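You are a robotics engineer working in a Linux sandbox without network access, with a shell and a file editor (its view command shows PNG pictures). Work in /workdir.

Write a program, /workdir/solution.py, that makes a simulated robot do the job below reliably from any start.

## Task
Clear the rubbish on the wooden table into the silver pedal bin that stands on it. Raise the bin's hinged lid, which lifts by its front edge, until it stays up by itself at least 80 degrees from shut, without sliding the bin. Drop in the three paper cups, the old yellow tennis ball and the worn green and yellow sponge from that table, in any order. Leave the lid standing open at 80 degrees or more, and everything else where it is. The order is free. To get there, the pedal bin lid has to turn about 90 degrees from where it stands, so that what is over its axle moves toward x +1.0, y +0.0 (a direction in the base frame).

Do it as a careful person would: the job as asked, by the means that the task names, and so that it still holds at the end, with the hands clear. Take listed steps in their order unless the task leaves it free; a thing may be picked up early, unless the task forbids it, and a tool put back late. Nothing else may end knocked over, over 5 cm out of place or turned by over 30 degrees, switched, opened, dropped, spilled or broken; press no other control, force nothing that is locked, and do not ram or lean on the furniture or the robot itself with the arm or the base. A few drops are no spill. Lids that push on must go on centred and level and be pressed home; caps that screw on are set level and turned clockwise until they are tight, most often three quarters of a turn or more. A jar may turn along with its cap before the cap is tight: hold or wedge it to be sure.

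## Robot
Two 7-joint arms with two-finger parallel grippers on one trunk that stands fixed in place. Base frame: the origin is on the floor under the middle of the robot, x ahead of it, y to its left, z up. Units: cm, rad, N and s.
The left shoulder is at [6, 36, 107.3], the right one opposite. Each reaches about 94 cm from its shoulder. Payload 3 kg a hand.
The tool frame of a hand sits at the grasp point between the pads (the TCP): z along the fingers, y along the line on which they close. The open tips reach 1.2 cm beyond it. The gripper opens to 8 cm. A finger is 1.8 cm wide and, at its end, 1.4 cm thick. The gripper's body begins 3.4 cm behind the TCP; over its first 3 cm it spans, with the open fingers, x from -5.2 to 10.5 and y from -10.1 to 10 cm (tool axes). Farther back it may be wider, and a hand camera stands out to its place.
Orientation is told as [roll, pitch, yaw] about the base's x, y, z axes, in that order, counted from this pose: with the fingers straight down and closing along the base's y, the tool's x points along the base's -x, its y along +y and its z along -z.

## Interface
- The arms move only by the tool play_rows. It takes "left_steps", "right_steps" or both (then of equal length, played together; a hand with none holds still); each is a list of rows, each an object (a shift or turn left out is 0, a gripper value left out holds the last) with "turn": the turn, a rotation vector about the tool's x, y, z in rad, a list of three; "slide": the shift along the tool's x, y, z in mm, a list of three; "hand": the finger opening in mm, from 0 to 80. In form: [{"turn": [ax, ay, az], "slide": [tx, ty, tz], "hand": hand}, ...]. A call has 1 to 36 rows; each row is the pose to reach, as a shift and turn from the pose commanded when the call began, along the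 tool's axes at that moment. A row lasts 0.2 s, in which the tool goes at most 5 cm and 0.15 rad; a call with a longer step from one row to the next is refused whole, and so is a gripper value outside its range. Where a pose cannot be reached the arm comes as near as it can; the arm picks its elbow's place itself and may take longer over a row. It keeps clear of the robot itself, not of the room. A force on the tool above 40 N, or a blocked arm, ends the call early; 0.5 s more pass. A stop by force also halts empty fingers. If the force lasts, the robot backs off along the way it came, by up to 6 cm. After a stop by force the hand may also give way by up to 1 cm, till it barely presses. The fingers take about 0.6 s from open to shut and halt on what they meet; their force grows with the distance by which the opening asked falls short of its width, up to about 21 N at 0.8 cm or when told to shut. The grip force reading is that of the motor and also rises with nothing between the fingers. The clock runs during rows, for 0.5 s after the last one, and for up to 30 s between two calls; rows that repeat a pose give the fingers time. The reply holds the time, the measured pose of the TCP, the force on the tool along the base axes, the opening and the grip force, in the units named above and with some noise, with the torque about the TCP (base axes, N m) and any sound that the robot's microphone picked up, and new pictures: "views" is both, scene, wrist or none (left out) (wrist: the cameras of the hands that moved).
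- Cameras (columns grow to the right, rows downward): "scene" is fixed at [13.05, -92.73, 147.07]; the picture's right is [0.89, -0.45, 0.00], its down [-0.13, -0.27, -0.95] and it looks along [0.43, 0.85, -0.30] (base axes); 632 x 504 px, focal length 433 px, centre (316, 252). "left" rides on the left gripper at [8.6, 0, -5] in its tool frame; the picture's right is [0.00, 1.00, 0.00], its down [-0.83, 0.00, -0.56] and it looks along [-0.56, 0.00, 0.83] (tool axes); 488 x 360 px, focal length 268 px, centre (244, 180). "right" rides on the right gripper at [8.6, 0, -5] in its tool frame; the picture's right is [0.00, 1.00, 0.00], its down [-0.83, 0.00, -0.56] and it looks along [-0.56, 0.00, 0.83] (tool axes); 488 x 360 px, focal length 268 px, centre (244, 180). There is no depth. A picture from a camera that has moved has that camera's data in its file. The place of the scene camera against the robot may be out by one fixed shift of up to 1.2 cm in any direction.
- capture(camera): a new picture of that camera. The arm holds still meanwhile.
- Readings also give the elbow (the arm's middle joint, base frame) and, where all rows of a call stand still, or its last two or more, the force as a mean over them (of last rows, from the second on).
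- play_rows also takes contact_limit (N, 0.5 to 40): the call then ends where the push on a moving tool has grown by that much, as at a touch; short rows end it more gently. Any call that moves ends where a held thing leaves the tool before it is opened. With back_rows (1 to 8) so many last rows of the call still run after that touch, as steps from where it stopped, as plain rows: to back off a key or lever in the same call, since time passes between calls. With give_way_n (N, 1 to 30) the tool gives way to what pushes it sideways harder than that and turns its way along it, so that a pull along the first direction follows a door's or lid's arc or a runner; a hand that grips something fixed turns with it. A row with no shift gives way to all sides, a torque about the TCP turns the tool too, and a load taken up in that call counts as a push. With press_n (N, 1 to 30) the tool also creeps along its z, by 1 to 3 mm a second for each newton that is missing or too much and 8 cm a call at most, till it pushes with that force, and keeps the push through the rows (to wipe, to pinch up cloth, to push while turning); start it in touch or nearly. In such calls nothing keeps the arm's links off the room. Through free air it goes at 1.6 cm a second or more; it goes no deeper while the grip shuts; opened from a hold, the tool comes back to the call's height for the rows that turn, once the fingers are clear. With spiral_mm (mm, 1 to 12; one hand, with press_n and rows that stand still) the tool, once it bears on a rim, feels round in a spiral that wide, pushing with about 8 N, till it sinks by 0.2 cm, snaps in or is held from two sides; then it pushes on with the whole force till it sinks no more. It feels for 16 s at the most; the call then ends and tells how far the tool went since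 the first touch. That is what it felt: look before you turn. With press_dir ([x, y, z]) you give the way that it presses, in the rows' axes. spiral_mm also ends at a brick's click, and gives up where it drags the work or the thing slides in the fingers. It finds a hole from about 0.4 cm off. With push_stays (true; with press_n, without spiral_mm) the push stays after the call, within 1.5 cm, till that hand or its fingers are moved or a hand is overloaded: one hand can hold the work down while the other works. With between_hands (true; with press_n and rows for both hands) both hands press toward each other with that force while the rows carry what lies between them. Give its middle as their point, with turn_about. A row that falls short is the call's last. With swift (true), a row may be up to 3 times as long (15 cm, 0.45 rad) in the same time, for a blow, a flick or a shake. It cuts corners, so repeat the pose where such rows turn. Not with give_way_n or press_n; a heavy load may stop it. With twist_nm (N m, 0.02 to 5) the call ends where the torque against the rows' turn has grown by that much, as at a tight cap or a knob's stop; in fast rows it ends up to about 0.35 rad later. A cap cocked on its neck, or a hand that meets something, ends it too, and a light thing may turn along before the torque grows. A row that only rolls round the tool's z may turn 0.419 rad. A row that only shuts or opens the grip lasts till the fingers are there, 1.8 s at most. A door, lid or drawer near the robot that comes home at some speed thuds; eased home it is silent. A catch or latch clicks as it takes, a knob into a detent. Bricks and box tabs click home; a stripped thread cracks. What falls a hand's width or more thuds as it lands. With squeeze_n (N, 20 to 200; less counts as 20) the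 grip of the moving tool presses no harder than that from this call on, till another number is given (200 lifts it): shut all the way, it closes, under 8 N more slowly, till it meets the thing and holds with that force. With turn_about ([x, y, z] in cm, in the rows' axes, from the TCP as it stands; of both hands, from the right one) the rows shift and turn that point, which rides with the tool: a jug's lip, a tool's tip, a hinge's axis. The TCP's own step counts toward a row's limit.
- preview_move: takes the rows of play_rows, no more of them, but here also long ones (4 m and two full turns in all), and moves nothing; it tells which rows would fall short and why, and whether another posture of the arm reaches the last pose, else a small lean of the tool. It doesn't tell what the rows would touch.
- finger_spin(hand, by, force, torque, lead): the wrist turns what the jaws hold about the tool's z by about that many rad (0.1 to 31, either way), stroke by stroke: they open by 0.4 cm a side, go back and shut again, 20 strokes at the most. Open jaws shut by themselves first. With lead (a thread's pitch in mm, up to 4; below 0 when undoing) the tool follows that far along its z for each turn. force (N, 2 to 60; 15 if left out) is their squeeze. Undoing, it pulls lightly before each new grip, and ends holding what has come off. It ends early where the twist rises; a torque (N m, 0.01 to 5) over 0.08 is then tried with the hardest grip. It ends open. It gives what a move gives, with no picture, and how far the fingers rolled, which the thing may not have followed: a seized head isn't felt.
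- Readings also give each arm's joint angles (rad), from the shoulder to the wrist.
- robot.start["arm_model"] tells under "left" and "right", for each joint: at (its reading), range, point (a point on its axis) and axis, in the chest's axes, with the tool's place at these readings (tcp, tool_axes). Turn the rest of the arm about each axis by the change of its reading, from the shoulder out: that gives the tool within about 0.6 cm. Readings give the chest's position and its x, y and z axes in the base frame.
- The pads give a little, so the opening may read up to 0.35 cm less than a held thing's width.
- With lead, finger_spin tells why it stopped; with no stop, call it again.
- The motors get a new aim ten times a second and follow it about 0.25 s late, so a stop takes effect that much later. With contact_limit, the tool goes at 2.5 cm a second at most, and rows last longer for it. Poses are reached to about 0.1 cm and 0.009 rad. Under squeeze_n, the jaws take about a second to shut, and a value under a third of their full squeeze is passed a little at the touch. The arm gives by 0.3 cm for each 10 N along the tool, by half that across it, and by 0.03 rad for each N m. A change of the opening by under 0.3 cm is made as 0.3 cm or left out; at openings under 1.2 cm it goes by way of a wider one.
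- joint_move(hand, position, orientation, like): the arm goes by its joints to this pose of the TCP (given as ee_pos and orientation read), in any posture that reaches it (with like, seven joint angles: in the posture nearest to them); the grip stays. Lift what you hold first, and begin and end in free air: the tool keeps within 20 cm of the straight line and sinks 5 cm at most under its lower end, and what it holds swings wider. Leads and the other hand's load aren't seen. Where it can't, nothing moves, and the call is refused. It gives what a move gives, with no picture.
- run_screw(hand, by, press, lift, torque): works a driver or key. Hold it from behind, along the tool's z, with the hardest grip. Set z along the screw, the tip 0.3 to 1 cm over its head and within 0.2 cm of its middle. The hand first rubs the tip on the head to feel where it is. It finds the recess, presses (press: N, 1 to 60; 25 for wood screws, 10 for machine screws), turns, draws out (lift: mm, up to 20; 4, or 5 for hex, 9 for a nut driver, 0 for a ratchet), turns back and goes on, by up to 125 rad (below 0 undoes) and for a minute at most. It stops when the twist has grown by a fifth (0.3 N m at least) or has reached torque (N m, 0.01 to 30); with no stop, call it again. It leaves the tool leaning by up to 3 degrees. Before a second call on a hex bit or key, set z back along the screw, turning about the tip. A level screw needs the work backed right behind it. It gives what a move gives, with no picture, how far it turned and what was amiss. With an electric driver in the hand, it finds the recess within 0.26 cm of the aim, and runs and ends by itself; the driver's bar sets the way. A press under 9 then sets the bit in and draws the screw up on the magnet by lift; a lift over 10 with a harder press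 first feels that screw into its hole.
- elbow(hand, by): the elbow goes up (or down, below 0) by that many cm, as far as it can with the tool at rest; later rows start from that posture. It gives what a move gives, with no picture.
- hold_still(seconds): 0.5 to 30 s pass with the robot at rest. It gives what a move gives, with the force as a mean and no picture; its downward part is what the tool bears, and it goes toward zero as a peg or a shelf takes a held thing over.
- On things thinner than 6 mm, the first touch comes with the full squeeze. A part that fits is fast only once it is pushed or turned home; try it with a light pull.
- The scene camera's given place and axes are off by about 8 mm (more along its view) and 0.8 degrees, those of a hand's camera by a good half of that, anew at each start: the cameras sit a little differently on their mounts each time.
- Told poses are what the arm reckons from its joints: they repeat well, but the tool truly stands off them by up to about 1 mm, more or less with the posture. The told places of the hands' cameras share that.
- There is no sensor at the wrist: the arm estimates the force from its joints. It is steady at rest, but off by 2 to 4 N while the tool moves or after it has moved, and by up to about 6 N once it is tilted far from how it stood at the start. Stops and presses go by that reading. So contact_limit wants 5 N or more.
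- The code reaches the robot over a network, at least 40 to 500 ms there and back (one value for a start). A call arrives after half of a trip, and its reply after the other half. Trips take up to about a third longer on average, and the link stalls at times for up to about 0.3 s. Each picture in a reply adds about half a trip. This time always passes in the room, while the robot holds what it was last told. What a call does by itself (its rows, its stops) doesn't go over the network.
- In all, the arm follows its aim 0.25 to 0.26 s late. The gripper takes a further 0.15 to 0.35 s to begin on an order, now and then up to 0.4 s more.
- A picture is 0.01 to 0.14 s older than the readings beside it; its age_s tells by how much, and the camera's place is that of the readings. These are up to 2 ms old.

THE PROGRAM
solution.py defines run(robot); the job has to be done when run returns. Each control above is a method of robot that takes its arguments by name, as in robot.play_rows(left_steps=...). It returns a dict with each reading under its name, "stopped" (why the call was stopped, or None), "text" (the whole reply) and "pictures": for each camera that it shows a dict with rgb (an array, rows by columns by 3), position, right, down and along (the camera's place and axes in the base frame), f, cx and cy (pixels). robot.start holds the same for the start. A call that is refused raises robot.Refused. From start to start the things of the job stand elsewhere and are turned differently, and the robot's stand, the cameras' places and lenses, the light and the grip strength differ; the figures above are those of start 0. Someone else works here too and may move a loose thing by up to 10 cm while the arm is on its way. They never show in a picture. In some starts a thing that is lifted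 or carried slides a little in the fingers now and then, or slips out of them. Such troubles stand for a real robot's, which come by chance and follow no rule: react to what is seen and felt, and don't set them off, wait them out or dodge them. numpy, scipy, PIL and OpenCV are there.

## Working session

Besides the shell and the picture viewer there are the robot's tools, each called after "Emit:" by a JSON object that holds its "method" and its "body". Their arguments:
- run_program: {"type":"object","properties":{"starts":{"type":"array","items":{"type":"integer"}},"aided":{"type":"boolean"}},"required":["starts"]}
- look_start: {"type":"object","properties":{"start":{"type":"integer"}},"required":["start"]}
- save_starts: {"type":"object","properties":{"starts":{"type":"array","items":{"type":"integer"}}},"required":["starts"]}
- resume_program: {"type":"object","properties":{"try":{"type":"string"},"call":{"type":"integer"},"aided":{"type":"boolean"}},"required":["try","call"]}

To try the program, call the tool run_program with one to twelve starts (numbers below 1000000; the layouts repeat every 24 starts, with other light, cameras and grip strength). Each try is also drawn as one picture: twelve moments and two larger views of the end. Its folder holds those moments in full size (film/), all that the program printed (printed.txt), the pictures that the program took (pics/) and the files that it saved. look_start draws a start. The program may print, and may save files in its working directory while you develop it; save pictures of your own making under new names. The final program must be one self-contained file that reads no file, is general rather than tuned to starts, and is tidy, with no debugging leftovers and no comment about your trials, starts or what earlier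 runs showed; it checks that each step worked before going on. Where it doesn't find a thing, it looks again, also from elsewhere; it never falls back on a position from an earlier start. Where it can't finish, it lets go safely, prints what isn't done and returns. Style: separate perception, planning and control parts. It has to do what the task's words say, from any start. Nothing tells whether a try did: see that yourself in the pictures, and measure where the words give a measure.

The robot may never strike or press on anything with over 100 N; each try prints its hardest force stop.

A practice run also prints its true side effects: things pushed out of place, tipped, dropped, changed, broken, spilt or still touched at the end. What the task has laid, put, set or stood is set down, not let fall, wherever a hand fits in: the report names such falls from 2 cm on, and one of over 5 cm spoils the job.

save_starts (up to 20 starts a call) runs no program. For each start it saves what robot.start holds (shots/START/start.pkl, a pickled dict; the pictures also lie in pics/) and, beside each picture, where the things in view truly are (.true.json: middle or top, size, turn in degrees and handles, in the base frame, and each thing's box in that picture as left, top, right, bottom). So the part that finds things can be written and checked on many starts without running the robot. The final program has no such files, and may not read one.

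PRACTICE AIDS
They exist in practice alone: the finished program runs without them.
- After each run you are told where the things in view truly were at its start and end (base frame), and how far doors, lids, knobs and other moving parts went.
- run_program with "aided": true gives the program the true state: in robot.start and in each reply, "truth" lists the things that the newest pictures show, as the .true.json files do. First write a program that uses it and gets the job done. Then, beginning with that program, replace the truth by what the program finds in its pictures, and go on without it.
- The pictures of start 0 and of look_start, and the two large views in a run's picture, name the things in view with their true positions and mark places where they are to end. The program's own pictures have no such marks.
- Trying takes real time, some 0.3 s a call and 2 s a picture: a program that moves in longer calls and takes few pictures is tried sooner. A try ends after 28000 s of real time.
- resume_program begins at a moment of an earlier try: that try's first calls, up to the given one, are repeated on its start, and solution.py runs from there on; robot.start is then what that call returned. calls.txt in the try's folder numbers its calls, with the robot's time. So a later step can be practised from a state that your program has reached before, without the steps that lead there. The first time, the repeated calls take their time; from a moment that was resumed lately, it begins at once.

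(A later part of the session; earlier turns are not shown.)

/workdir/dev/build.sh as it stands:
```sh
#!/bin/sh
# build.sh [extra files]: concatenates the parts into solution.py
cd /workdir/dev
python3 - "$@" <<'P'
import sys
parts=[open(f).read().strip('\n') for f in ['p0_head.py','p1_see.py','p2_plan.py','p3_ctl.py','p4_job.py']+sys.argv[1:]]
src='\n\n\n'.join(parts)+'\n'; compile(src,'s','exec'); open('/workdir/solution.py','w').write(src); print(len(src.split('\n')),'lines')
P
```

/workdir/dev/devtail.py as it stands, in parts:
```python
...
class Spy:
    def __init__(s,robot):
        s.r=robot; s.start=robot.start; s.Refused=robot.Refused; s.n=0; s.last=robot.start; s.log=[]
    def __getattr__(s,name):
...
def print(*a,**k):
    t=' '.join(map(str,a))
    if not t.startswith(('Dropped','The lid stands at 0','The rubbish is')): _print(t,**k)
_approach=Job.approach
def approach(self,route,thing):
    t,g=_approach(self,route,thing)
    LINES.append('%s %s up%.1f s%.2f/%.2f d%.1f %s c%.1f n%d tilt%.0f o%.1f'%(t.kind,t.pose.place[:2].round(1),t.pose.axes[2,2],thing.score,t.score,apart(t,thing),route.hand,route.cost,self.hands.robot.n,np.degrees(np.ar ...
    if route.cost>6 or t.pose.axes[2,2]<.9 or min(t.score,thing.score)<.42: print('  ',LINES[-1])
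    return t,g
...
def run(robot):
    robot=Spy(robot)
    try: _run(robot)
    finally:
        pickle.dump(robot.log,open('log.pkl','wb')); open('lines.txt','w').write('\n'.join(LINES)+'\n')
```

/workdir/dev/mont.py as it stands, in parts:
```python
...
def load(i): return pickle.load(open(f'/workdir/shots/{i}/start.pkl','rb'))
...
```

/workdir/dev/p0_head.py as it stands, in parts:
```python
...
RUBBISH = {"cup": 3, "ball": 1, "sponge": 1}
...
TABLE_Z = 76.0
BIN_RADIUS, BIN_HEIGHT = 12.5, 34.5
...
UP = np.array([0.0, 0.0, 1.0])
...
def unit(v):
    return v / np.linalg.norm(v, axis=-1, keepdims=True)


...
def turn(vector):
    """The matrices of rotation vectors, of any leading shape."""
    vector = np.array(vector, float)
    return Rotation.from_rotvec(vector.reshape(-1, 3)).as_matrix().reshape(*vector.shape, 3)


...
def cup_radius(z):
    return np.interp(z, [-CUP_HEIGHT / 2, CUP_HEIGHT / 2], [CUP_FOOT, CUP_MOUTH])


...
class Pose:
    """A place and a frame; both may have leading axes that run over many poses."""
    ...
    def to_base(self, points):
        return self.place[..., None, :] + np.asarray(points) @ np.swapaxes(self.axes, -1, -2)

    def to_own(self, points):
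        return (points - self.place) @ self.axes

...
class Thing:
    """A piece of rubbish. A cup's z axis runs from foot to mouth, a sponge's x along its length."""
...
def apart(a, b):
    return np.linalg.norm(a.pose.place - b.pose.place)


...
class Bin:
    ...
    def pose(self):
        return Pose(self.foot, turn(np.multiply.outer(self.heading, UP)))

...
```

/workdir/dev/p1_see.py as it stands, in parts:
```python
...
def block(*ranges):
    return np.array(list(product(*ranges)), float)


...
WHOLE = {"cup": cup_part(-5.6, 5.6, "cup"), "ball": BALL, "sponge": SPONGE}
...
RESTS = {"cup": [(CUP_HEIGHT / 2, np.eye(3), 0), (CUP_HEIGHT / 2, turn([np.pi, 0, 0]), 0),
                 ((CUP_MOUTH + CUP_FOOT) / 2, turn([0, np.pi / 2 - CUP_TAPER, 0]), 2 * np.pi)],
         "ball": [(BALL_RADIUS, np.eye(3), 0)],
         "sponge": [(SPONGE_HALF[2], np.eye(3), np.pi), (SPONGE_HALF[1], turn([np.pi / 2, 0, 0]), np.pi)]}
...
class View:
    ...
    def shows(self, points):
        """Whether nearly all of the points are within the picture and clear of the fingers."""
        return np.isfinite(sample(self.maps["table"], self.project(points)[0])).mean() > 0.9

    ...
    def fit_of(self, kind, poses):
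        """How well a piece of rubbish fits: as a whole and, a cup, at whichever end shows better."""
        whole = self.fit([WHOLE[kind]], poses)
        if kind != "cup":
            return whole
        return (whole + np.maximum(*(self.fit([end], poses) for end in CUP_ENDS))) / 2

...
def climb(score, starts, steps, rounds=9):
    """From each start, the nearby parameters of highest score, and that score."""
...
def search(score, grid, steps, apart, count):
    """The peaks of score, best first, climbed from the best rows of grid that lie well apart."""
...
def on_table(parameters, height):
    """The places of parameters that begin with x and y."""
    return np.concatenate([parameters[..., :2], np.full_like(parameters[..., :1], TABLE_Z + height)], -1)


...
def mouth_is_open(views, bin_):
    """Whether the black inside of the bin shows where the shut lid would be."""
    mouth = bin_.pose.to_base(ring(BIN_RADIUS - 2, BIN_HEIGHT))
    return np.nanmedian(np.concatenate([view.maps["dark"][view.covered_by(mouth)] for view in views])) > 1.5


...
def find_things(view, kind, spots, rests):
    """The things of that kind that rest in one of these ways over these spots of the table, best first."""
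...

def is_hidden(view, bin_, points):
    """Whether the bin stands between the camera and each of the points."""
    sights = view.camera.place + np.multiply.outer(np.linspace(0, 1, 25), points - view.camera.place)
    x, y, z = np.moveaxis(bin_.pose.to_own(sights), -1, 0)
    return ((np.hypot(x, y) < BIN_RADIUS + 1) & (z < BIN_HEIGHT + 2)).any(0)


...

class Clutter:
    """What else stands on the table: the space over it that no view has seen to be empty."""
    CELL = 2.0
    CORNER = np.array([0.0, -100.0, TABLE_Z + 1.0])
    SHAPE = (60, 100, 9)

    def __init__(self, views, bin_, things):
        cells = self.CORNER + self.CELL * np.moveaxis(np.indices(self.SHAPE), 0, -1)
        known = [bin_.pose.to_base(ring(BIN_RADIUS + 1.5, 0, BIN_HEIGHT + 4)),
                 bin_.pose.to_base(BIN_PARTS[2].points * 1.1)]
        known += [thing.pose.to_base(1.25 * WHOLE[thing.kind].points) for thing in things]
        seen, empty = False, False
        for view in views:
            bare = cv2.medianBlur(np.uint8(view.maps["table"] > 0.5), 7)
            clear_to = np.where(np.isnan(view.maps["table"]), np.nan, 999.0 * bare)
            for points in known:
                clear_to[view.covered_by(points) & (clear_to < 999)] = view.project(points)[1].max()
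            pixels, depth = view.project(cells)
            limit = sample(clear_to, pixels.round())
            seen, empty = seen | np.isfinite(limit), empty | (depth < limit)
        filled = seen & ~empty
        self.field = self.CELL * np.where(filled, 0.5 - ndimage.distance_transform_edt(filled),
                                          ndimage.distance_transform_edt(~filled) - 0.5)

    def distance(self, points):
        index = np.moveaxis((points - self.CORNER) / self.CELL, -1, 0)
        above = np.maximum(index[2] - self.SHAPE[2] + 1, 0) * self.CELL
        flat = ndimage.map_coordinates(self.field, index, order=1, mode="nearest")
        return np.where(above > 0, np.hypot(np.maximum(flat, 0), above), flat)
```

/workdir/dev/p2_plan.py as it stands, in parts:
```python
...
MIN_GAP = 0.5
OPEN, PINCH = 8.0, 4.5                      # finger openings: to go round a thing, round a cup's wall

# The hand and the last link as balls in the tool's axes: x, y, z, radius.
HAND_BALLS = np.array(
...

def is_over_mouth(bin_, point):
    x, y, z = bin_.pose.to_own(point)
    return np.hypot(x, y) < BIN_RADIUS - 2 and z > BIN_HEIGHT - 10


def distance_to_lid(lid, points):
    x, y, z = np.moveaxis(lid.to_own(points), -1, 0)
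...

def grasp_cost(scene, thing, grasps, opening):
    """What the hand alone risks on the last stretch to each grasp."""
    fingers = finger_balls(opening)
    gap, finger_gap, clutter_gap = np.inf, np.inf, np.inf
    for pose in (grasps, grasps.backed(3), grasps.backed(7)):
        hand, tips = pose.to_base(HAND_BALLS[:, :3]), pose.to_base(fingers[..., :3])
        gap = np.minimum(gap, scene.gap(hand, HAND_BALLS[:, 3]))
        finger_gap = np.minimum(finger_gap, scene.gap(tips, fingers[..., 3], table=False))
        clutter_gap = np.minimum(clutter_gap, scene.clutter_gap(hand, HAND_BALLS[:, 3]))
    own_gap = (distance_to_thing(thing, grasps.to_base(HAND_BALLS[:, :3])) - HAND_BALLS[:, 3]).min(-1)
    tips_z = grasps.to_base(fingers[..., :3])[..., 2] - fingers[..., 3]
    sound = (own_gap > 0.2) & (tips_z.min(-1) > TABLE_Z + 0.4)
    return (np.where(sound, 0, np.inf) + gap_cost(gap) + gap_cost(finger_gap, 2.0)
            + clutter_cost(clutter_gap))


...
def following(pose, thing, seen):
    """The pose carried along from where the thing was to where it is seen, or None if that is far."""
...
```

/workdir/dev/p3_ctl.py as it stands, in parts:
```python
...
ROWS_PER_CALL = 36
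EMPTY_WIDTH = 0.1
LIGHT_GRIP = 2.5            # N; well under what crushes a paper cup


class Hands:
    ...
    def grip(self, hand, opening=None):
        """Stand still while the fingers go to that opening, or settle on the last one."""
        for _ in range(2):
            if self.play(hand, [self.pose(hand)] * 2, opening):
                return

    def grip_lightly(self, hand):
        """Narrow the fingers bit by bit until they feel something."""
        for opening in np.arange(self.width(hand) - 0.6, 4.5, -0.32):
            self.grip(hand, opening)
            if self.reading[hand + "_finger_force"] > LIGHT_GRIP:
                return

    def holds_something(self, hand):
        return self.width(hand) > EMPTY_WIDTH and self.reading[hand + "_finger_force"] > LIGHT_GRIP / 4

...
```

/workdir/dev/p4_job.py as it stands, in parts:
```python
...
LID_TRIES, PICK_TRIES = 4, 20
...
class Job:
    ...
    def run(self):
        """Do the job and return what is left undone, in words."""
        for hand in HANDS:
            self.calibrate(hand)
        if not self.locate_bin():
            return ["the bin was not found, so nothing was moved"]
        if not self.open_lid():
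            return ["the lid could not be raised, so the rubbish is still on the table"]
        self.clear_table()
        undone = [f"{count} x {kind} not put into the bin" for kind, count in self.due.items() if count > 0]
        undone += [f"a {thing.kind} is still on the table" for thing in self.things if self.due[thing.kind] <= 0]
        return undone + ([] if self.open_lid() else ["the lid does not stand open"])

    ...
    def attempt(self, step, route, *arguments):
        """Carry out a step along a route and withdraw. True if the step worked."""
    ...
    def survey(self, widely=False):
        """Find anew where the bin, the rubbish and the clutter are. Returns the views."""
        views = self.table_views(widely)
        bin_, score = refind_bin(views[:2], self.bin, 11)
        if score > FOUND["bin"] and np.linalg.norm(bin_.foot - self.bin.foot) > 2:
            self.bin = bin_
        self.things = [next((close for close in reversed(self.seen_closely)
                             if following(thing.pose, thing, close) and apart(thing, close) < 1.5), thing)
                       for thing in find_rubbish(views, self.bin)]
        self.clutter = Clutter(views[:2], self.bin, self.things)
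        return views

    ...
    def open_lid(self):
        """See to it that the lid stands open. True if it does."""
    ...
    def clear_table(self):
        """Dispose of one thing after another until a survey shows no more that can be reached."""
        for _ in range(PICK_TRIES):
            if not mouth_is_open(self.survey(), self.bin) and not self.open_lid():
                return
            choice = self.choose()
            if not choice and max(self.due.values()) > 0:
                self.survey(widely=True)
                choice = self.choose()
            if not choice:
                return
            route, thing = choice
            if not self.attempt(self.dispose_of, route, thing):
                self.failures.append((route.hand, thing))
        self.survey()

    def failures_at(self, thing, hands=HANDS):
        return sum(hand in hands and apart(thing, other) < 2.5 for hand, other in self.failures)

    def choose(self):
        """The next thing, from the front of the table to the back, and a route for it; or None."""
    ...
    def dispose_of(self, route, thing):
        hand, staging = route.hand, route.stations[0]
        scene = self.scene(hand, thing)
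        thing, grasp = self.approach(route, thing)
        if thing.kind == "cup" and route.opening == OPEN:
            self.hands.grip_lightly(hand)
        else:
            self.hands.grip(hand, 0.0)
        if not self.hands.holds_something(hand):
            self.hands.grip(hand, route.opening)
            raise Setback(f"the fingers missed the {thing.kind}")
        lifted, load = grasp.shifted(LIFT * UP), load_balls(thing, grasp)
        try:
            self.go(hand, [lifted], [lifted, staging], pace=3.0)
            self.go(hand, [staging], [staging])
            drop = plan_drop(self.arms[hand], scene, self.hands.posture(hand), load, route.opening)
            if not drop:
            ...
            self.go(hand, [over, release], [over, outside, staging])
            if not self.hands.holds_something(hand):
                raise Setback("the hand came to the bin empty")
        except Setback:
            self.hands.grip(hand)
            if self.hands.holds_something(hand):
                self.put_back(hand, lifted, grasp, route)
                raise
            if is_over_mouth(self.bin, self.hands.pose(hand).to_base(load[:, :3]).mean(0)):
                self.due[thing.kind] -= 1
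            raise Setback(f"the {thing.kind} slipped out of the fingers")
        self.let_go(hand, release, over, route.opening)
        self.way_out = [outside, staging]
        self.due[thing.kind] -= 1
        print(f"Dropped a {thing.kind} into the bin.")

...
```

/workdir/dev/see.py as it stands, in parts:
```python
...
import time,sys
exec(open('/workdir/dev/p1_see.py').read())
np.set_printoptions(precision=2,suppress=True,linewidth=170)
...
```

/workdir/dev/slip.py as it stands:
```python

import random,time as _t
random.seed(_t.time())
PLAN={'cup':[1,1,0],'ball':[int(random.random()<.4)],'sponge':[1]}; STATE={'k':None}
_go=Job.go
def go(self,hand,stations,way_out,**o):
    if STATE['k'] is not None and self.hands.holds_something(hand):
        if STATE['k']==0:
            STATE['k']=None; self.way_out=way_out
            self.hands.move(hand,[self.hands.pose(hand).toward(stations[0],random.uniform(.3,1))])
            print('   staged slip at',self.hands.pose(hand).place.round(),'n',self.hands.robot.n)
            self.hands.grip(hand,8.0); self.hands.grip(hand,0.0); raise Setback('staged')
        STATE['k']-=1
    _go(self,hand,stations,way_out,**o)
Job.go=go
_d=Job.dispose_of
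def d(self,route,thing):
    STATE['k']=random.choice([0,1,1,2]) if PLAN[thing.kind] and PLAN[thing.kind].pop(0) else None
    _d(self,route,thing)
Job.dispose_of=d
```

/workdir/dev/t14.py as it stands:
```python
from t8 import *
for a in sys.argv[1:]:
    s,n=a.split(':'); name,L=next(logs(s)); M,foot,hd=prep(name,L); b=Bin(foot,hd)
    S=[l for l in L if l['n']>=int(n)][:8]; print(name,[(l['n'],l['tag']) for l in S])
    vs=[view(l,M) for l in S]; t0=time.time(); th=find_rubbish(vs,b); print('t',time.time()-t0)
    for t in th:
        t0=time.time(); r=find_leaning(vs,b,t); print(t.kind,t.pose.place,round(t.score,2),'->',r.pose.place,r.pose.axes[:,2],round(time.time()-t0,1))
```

View /workdir/dev/s.png

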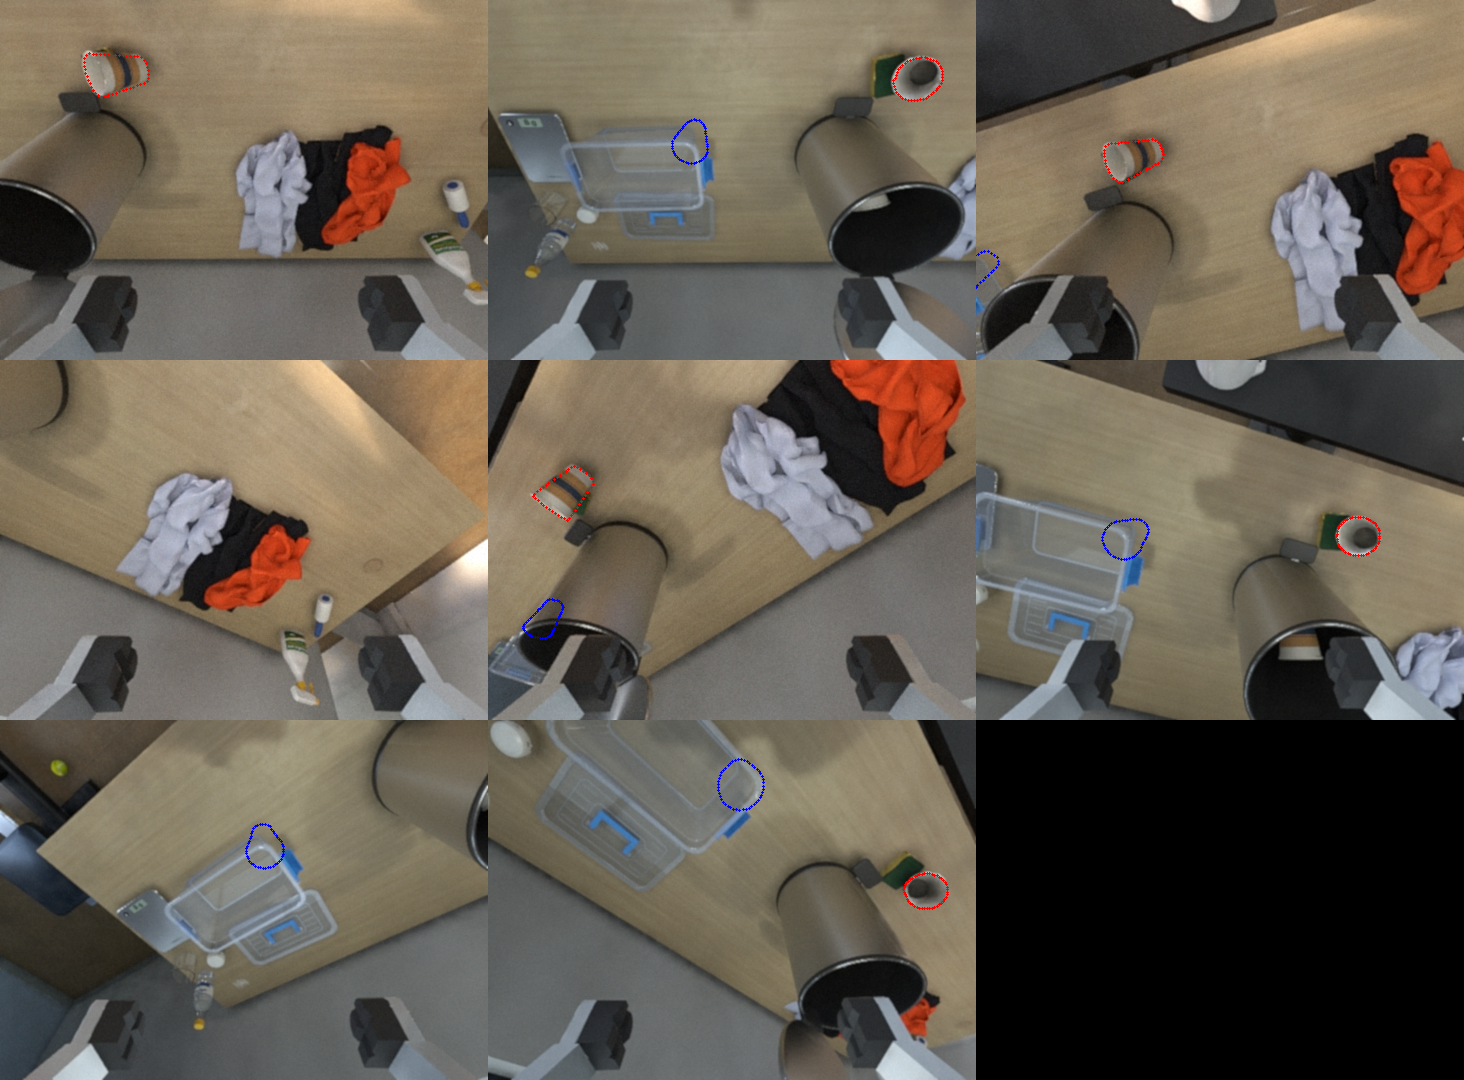

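```bash
cd /workdir/dev; python3 - <<'P'
s=open('p1_see.py').read()
a=s.index('def is_hidden'); b=s.index('class Clutter')
s=s[:a]+'''def in_sight(view, bin_, points):
    """For each point, whether the view looks down on it steeply enough and the bin doesn't hide it."""
    sights = view.camera.place + np.multiply.outer(np.linspace(0, 1, 25), points - view.camera.place)
    x, y, z = np.moveaxis(bin_.pose.to_own(sights), -1, 0)
    hidden = ((np.hypot(x, y) < BIN_RADIUS + 1) & (z < BIN_HEIGHT + 2)).any(0)
    return ~hidden & (unit(view.camera.place - points)[..., 2] > 0.56)


def views_of(thing, views, bin_):
    """Those of the views that show the whole of the thing."""
    points = thing.pose.to_base(WHOLE[thing.kind].points)
    return [view for view in views if view.shows(points) and in_sight(view, bin_, thing.pose.place)]


def find_rubbish(views, bin_):
    """The things that are found in a third or more of the views of them, each at its best sighting."""
    spots = block(np.arange(5, 105, 1.5), np.arange(-100, 100, 1.5), [0])
    spots = spots[np.hypot(spots[:, 0], np.abs(spots[:, 1]) - 30) < 104]
    sightings = []
    for view, kind in product(views, RUBBISH):
        for thing in find_things(view, kind, spots[in_sight(view, bin_, on_table(spots, 3.0))], RESTS[kind]):
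            if views_of(thing, [view], bin_):
                sightings.append((thing.score / np.sum((thing.pose.place - view.camera.place) ** 2), thing))
    groups = []
    for _, thing in sorted(sightings, key=lambda sighting: -sighting[0]):
        alike = [group for group in groups if group[0].kind == thing.kind and apart(group[0], thing) < 7]
        if alike:
            alike[0].append(thing)
        else:
            groups.append([thing])
    return [group[0] for group in groups if 3 * len(group) >= len(views_of(group[0], views, bin_))]


def find_leaning(views, bin_, thing):
    """The thing as it leans on another or lies on top of it, if the views agree much better on that."""
    kind, views = thing.kind, views_of(thing, views, bin_)

    def poses(parameters):
        axes = thing.pose.axes @ turn(parameters[..., 3:])
        height = np.abs(parameters[..., 2]) - (axes[..., 2, :] @ WHOLE[kind].points.T).min(-1)
        return Pose(on_table(parameters, 0.0) + height[..., None] * UP, axes)

    def score(parameters):
        return np.mean([view.fit_of(kind, poses(parameters)) for view in views], axis=0)

    start = np.array([[*thing.pose.place[:2], 0, 0, 0, 0]])
    resting = climb(score, start, [0.6, 0.6, 0, 0, 0, 0])[1][0]
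    if len(views) < 2 or resting > 0.6:
        return thing
    span = np.arange(-4, 5, 2)
    tilts = np.linspace(-np.pi, np.pi, 13) if kind == "cup" else [0]
    turns = {"cup": [0.15, 0.15, 0], "ball": [0, 0, 0], "sponge": [0.2, 0.2, 0.2]}[kind]
    peaks, scores = search(score, start + block(span, span, [0], tilts, tilts, [0]), [1, 1, 1.5, *turns], 1, 3)
    print('   lean',kind,len(views),thing.pose.place,resting.round(2),scores.round(2),poses(peaks[scores.argmax()]).place,np.degrees(np.arccos(poses(peaks[scores.argmax()]).axes[2,2])).round()) #DBG
    return Thing(kind, poses(peaks[0]), scores[0]) if scores[0] > resting + 0.15 else thing


def find_again(view, thing):
    """The thing as the view shows it near its last place, resting as it did or otherwise; or None."""
    span = np.arange(-6, 6.1, 1.0)
    spots = block(span, span, [0]) + [*thing.pose.place[:2], 0]
    rests = RESTS[thing.kind] + [(thing.pose.place[2] - TABLE_Z, thing.pose.axes, 0)]
    return min(find_things(view, thing.kind, spots, rests), key=lambda seen: apart(seen, thing), default=None)


'''+s[b:]
open('p1_see.py','w').write(s)
P
python3 t14.py 016_start31:213 016_start31:266  016_start26:242; python3 - <<'P'
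import pickle,glob
for f in sorted(glob.glob('/workdir/runs/01[0-9]*/log.pkl')):
    L=pickle.load(open(f,'rb')); w=[l['n'] for l in L if l['tag']=='wide']
    if w: print(f,w[::6])
P
```

```text
016_start31 [(213, 'survey'), (214, 'survey'), (216, 'wide'), (218, 'wide'), (220, 'wide'), (223, 'wide'), (225, 'wide'), (227, 'wide')]
t 16.63845658302307
   lean sponge 6 [38.3   1.1  79.15] 0.35 [0.39 0.39 0.39] [37.89  0.14 79.43] 101.0
sponge [38.3   1.1  79.15] 0.54 -> [38.3   1.1  79.15] [ 0.22 -0.98  0.  ] 4.6
   lean cup 6 [36.89  4.53 81.6 ] 0.31 [0.74 0.65 0.54] [36.61  7.27 82.45] 40.0
cup [36.89  4.53 81.6 ] 0.42 -> [36.61  7.27 82.45] [-0.04 -0.65  0.76] 5.9
016_start31 [(266, 'survey'), (267, 'survey'), (269, 'wide'), (271, 'wide'), (273, 'wide'), (276, 'wide'), (278, 'wide'), (280, 'wide')]
t 13.909108638763428
   lean sponge 6 [37.85  0.96 79.15] 0.36 [0.39 0.39 0.39] [38.02 -0.04 79.73] 101.0
sponge [37.85  0.96 79.15] 0.52 -> [37.85  0.96 79.15] [ 0.17 -0.98  0.  ] 5.2
   lean cup 6 [36.73  4.63 81.6 ] 0.31 [0.73 0.64 0.54] [36.64  7.29 82.41] 40.0
cup [36.73  4.63 81.6 ] 0.41 -> [36.64  7.29 82.41] [-0.05 -0.64  0.77] 5.2
016_start26 [(242, 'survey'), (243, 'survey'), (245, 'wide'), (247, 'wide'), (249, 'wide'), (253, 'wide'), (255, 'wide'), (257, 'wide')]
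t 12.302157163619995
cup [47.   14.74 79.72] 0.79 -> [47.   14.74 79.72] [0.26 0.96 0.13] 0.1
/workdir/runs/015_start18/log.pkl [126]
/workdir/runs/016_start26/log.pkl [245]
/workdir/runs/016_start29/log.pkl [180]
/workdir/runs/016_start31/log.pkl [216, 242, 269, 295, 322, 349]
```

```bash
cd /workdir/dev; python3 - <<'P'
s=open('p2_plan.py').read()
s=s.replace('''def is_over_mouth(bin_, point):
    x, y, z = bin_.pose.to_own(point)
    return np.hypot(x, y) < BIN_RADIUS - 2 and z > BIN_HEIGHT - 10


''','')
s=s.replace('''def grasp_cost(scene''','''def grip_width(thing, grasp, opening):
    """What the fingers are to shut to: all the way, except round a cup's body, which they would crush."""
    if thing.kind == "cup" and opening == OPEN:
        return 2 * cup_radius(thing.pose.to_own(grasp.place)[2]) - CUP_SQUEEZE
    return 0.0


def grasp_cost(scene''')
s=s.replace('''OPEN, PINCH = 8.0, 4.5                      # finger openings: to go round a thing, round a cup's wall
''','''OPEN, PINCH = 8.0, 4.5                      # finger openings: to go round a thing, round a cup's wall
CUP_SQUEEZE = 0.75                          # how far a cup's body may be pressed in
''')
open('p2_plan.py','w').write(s)
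s=open('p3_ctl.py').read()
a=s.index('    def grip_lightly'); b=s.index('    def holds_something')
s=s[:a]+s[b:]
s=s.replace('''EMPTY_WIDTH = 0.1
LIGHT_GRIP = 2.5            # N; well under what crushes a paper cup
''','''EMPTY_WIDTH, EMPTY_FORCE = 0.1, 0.8         # cm and N that empty fingers at rest stay under
''').replace('LIGHT_GRIP / 4','EMPTY_FORCE')
open('p3_ctl.py','w').write(s)
s=open('p4_job.py').read()
s=s.replace('''        if thing.kind == "cup" and route.opening == OPEN:
            self.hands.grip_lightly(hand)
        else:
            self.hands.grip(hand, 0.0)
''','''        self.hands.grip(hand, grip_width(thing, grasp, route.opening))
''')
s=s.replace('''            if is_over_mouth(self.bin, self.hands.pose(hand).to_base(load[:, :3]).mean(0)):
                self.due[thing.kind] -= 1
''','')
s=s.replace('''        self.things = [next((close for close in reversed(self.seen_closely)
                             if following(thing.pose, thing, close) and apart(thing, close) < 1.5), thing)
                       for thing in find_rubbish(views, self.bin)]
''','''        things = find_rubbish(views, self.bin)
        if widely:
            things = [find_leaning(views, self.bin, thing) for thing in things]
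        self.things = [next((close for close in reversed(self.seen_closely)
                             if following(thing.pose, thing, close) and apart(thing, close) < 1.5), thing)
                       for thing in things]
''')
a=s.index('        for _ in range(PICK_TRIES):'); b=s.index('    def failures_at')
s=s[:a]+'''        widely = False
        for _ in range(PICK_TRIES):
            if not mouth_is_open(self.survey(widely), self.bin) and not self.open_lid():
                return
            choice = self.choose()
            if choice:
                route, thing = choice
                widely = not self.attempt(self.dispose_of, route, thing)
                if widely:
                    self.failures.append((route.hand, thing))
            elif widely or max(self.due.values()) <= 0:
                return
            else:
                widely = True
        self.survey()

'''+s[b:]
a=s.index('        undone = [f"{count}'); b=s.index('        return undone + (')
s=s[:a]+'''        undone = [f"a {thing.kind} is still on the table" for thing in self.things]
        for kind, count in self.due.items():
            missing = count - sum(thing.kind == kind for thing in self.things)
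            undone += missing * [f"a {kind} is no longer on the table but was not seen to go into the bin"]
'''+s[b:]
open('p4_job.py','w').write(s)
s=open('devtail.py').read()
s=s.replace("s.log=[]","s.log=[]; s.rd=[]")
s=s.replace("            notes=[","            s.rd.append('%d %s t%.1f %s L %s w%.2f f%.1f R %s w%.2f f%.1f %s'%(s.n,name,s.last['time_s'],next((str(kw[k][-1].get('hand',''))[:5] for k in kw if k.endswith('_steps')),''),np.round(s.last['left_ee_pos'],1),s.last['left_width'],s.last['left_finger_force'],np.round(s.last['right_ee_pos'],1),s.last['right_width'],s.last['right_finger_force'],'thud' if 'thud' in rep['text'] else ''))\n            notes=[")
s=s.replace("open('lines.txt','w')","open('rd.txt','w').write('\\n'.join(robot.rd)+'\\n'); open('lines.txt','w')")
s=s.replace("np.arccos(-g.axes[2,2])","np.arccos(min(1,-g.axes[2,2]))")
open('devtail.py','w').write(s)
P
./build.sh devtail.py; sed -n 84,90p /workdir/runs/016_start31/calls.txt; sed -n 100,106p /workdir/runs/016_start26/calls.txt;  sed -n 120,124p /workdir/runs/016_start27/calls.txt
```

```text
1337 lines
84 199.9 s play_rows
85 201.7 s play_rows
86 202.8 s play_rows
87 203.8 s play_rows
88 208.0 s play_rows
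89 208.2 s capture
90 208.7 s capture
100 235.9 s play_rows
101 236.9 s play_rows
102 237.9 s play_rows
103 242.0 s play_rows
104 242.9 s joint_move
105 243.1 s capture
106 243.3 s capture
120 325.8 s play_rows
121 327.8 s joint_move
122 328.2 s capture
123 328.8 s capture
124 339.3 s play_rows
```

Emit:
{"method": "resume_program", "body": {"try": "016_start31", "call": 172, "aided": true}}

```text
start 31: the program ran to its end; ended at 681 s after 104 calls; force stops 0; side effects: none; picture: runs/017_start31/film.png
truly, at the start (base frame, cm): pedal bin lid middle [59.9, -5.0, 112.3], turned to -0.0 degrees (shut 0.0, open 94.0); paper cup middle [54.8, -27.4, 81.6], turned -2.0 degrees; pedal bin middle [60.0, -5.0, 93.2], turned -90.0 degrees; paper cup middle [50.6, 27.3, 81.6], turned -18.0 degrees; paper cup middle [76.2, -28.5, 81.6], turned 117.0 degrees; tennis ball middle [75.1, 13.4, 79.3], turned -92.0 degrees; sponge middle [37.7, 2.4, 77.6]
truly, at the end (base frame, cm): pedal bin lid middle [73.8, -5.0, 123.5], turned to 89.5 degrees (shut 0.0, open 94.0); pedal bin middle [60.0, -5.0, 93.2], turned -90.0 degrees; paper cup middle [59.9, -2.1, 91.0], turned 117.0 degrees
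truly, parts that move: pedal bin lid turns from 0 (shut) to 94 (open) degrees: -0 at the start, -0 to 89.5 on the way, 89.5 at the end; pedal turns from 0 (shut) to 6 (open) degrees: -0 at the start, -0 to -0 on the way, -0 at the end; table box left latch turns from 0 (shut) to 150 (open) degrees: 148 at the start, 148 to 148 on the way, 148 at the end; table box carry handle turns from 0 (shut) to 92 (open) degrees: -0 at the start, -0 to -0 on the way, -0 at the end
The lid stands at 90 degrees.
Setback: the cup is not where it was seen before.
   lean sponge 6 [37.74857076  0.94685452 79.15      ] 0.36 [0.38 0.38 0.38] [ 3.81902379e+01 -6.64712923e-03  7.97617986e+01] 103.0
   lean cup 6 [36.74909654  4.55869239 81.6       ] 0.32 [0.74 0.64 0.54] [36.69924492  7.30774112 82.47402714] 41.0
   cup [37.   7.7] up0.8 s0.74/0.83 d0.5 left c0.9 n46 tilt41 o4.5
The lid stands at 90 degrees.
Not done: a cup is no longer on the table but was not seen to go into the bin; a cup is no longer on the table but was not seen to go into the bin; a ball is no longer on the table but was not seen to go into the bin.
```

Emit:
{"method": "resume_program", "body": {"try": "016_start26", "call": 201, "aided": true}}

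```text
start 26: the program ran to its end; ended at 603 s after 60 calls; force stops 0; side effects: none; picture: runs/018_start26/film.png
truly, at the start (base frame, cm): pedal bin lid middle [59.9, -15.0, 112.3], turned to -0.0 degrees (shut 0.0, open 94.0); paper cup middle [51.0, -34.0, 81.6], turned -11.0 degrees; pedal bin middle [60.0, -15.0, 93.2], turned -90.0 degrees; paper cup middle [49.3, 12.9, 81.6], turned -114.0 degrees; paper cup middle [84.0, -34.6, 81.6], turned -9.0 degrees; tennis ball middle [72.4, 7.6, 79.3], turned -105.0 degrees; sponge middle [32.9, 12.4, 77.6]
truly, at the end (base frame, cm): pedal bin lid middle [73.8, -15.0, 123.5], turned to 89.7 degrees (shut 0.0, open 94.0); paper cup middle [64.1, -19.5, 86.6], turned -70.0 degrees; pedal bin middle [60.0, -15.0, 93.2], turned -90.0 degrees; paper cup middle [60.4, -7.5, 87.9], turned 51.0 degrees
truly, parts that move: pedal bin lid turns from 0 (shut) to 94 (open) degrees: -0 at the start, -0 to 89.7 on the way, 89.7 at the end; pedal turns from 0 (shut) to 6 (open) degrees: -0 at the start, -0 to -0 on the way, -0 at the end; table box left latch turns from 0 (shut) to 150 (open) degrees: 148 at the start, 148 to 148 on the way, 148 at the end; table box carry handle turns from 0 (shut) to 92 (open) degrees: -0 at the start, -0 to -0 on the way, -0 at the end
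The lid stands at 88 degrees.
   cup [46.6 14.9] up0.1 s0.81/0.76 d0.6 right c1.1 n24 tilt10 o8.0
The lid stands at 88 degrees.
Not done: a cup is no longer on the table but was not seen to go into the bin; a cup is no longer on the table but was not seen to go into the bin; a ball is no longer on the table but was not seen to go into the bin; a sponge is no longer on the table but was not seen to go into the bin.
```

Emit:
{"method": "resume_program", "body": {"try": "016_start27", "call": 121, "aided": true}}

```text
start 27: the program ran to its end; ended at 635 s after 125 calls; force stops 0; side effects: none; picture: runs/019_start27/film.png
truly, at the start (base frame, cm): pedal bin lid middle [64.9, -5.0, 112.3], turned to -0.0 degrees (shut 0.0, open 94.0); paper cup middle [50.8, -29.8, 81.6], turned -111.0 degrees; pedal bin middle [65.0, -5.0, 93.2], turned -90.0 degrees; paper cup middle [51.3, 20.8, 81.6], turned -161.0 degrees; paper cup middle [84.8, -32.5, 81.6], turned -25.0 degrees; tennis ball middle [66.3, 27.5, 79.3], turned -3.0 degrees; sponge middle [33.7, 2.9, 77.6]
truly, at the end (base frame, cm): pedal bin lid middle [78.7, -5.0, 123.5], turned to 88.9 degrees (shut 0.0, open 94.0); pedal bin middle [65.0, -5.0, 93.2], turned -90.0 degrees
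truly, parts that move: pedal bin lid turns from 0 (shut) to 94 (open) degrees: -0 at the start, -0 to 88.9 on the way, 88.9 at the end; pedal turns from 0 (shut) to 6 (open) degrees: -0 at the start, -0 to -0 on the way, -0 at the end; table box left latch turns from 0 (shut) to 150 (open) degrees: 148 at the start, 148 to 148 on the way, 148 at the end; table box carry handle turns from 0 (shut) to 92 (open) degrees: -0 at the start, -0 to -0 on the way, -0 at the end
The lid stands at 90 degrees.
   cup [42.2 10.7] up0.1 s0.81/0.86 d0.1 right c2.1 n46 tilt0 o8.0
The lid stands at 91 degrees.
Not done: a cup is no longer on the table but was not seen to go into the bin.
```

```bash
cd /workdir/runs; ls | tail -4; sed -n 23,33p 018_start26/rd.txt; echo; sed -n 45,55p 019_start27/rd.txt; cd ../dev; grep -n DBG p*_*.py | grep -v _v | cut -c1-80
```

```text
016_start32
017_start31
018_start26
019_start27
23 capture t521.6  L [ 31.   36.  142.3] w8.00 f0.0 R [45.7 10.6 86. ] w7.98 f0.1 
24 play_rows t526.0  L [ 31.   36.  142.3] w8.00 f0.0 R [45.9 11.8 79.6] w7.98 f0.1 
25 play_rows t528.1 58.67 L [ 31.   36.  142.3] w8.00 f0.1 R [45.9 11.8 79.6] w5.98 f3.9 
26 play_rows t530.1  L [ 31.   36.  142.3] w8.00 f0.1 R [46.  11.8 92.6] w6.00 f4.7 
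27 play_rows t532.9  L [ 31.   36.  142.3] w8.00 f0.1 R [ 43.5   8.3 124.5] w6.00 f4.5 
28 play_rows t535.9  L [ 31.   36.  142.3] w8.00 f0.0 R [ 49.5 -21.8 120.4] w6.00 f4.2 
29 play_rows t537.9  L [ 31.   36.  142.3] w8.00 f0.0 R [ 58.  -18.6 113.9] w6.00 f4.4 
30 play_rows t538.7  L [ 31.   36.  142.3] w8.00 f0.1 R [ 58.  -18.6 114.1] w6.00 f4.3 
31 play_rows t540.1 80.0 L [ 31.   36.  142.3] w8.00 f0.0 R [ 58.  -18.6 114.1] w8.00 f0.0 
32 play_rows t541.4  L [ 31.   36.  142.3] w8.00 f0.0 R [ 58.  -18.6 120.3] w8.00 f0.0 thud
33 play_rows t543.0 0.0 L [ 31.   36.  142.3] w8.00 f0.1 R [ 58.  -18.6 120.3] w0.00 f12.4 

45 capture t431.9  L [ 31.   36.  142.3] w8.00 f0.0 R [43.7  9.4 86.8] w8.00 f0.0 
46 play_rows t436.9  L [ 31.   36.  142.3] w8.00 f0.2 R [43.7  9.3 80.2] w8.00 f0.0 
47 play_rows t438.5 62.08 L [ 31.   36.  142.3] w8.00 f0.0 R [43.7  9.3 80.3] w6.32 f4.8 
48 play_rows t440.8  L [ 31.   36.  142.3] w8.00 f0.0 R [43.7  9.2 93.3] w6.32 f4.8 
49 play_rows t443.8  L [ 31.   36.  142.3] w8.00 f0.0 R [ 41.8   9.5 124.5] w6.32 f5.3 
50 play_rows t446.6  L [ 31.   36.  142.3] w8.00 f0.1 R [ 56.9 -10.1 120.7] w6.32 f5.8 
51 play_rows t448.9  L [ 31.   36.  142.3] w8.00 f0.1 R [ 64.8  -5.7 114. ] w6.32 f5.0 
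52 play_rows t449.9  L [ 31.   36.  142.3] w8.00 f0.1 R [ 64.8  -5.8 114.1] w6.32 f5.0 
53 play_rows t451.6 80.0 L [ 31.   36.  142.3] w8.00 f0.0 R [ 64.8  -5.8 114.1] w8.00 f0.0 thud
54 play_rows t453.0  L [ 31.   36.  142.3] w8.00 f0.0 R [ 64.8  -5.8 120.6] w8.00 f0.1 
55 play_rows t455.0 0.0 L [ 31.   36.  142.3] w8.00 f0.1 R [ 64.8  -5.8 120.6] w0.00 f30.9 
p1_see.py:333:    print('   lean',kind,len(views),thing.pose.place,resting.round
```

```bash
cd /workdir/dev; sed -i "s/    print('   lean',kind.*#DBG/    if scores[0] > resting + 0.15: print('   lean',kind,poses(peaks[0]).place.round(1),resting.round(2),scores[0].round(2)) #DBG/" p1_see.py; sed -i "s/'The rubbish is'))/'The rubbish is','The lid stands at 9','The lid stands at 88','The lid stands at 89'))/" devtail.py; sed -i "s/print('   staged slip at',self.hands.pose(hand).place.round(),'n',self.hands.robot.n)/LINES.append('staged slip at %s n%d'%(self.hands.pose(hand).place.round(),self.hands.robot.n))/" slip.py; sed -i "s/    if not t.startswith/    if t.endswith('out of the fingers.') and LINES[-1].startswith('staged'): return\n    if not t.startswith/" devtail.py; ./build.sh devtail.py slip.py
```

```text
1359 lines
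```

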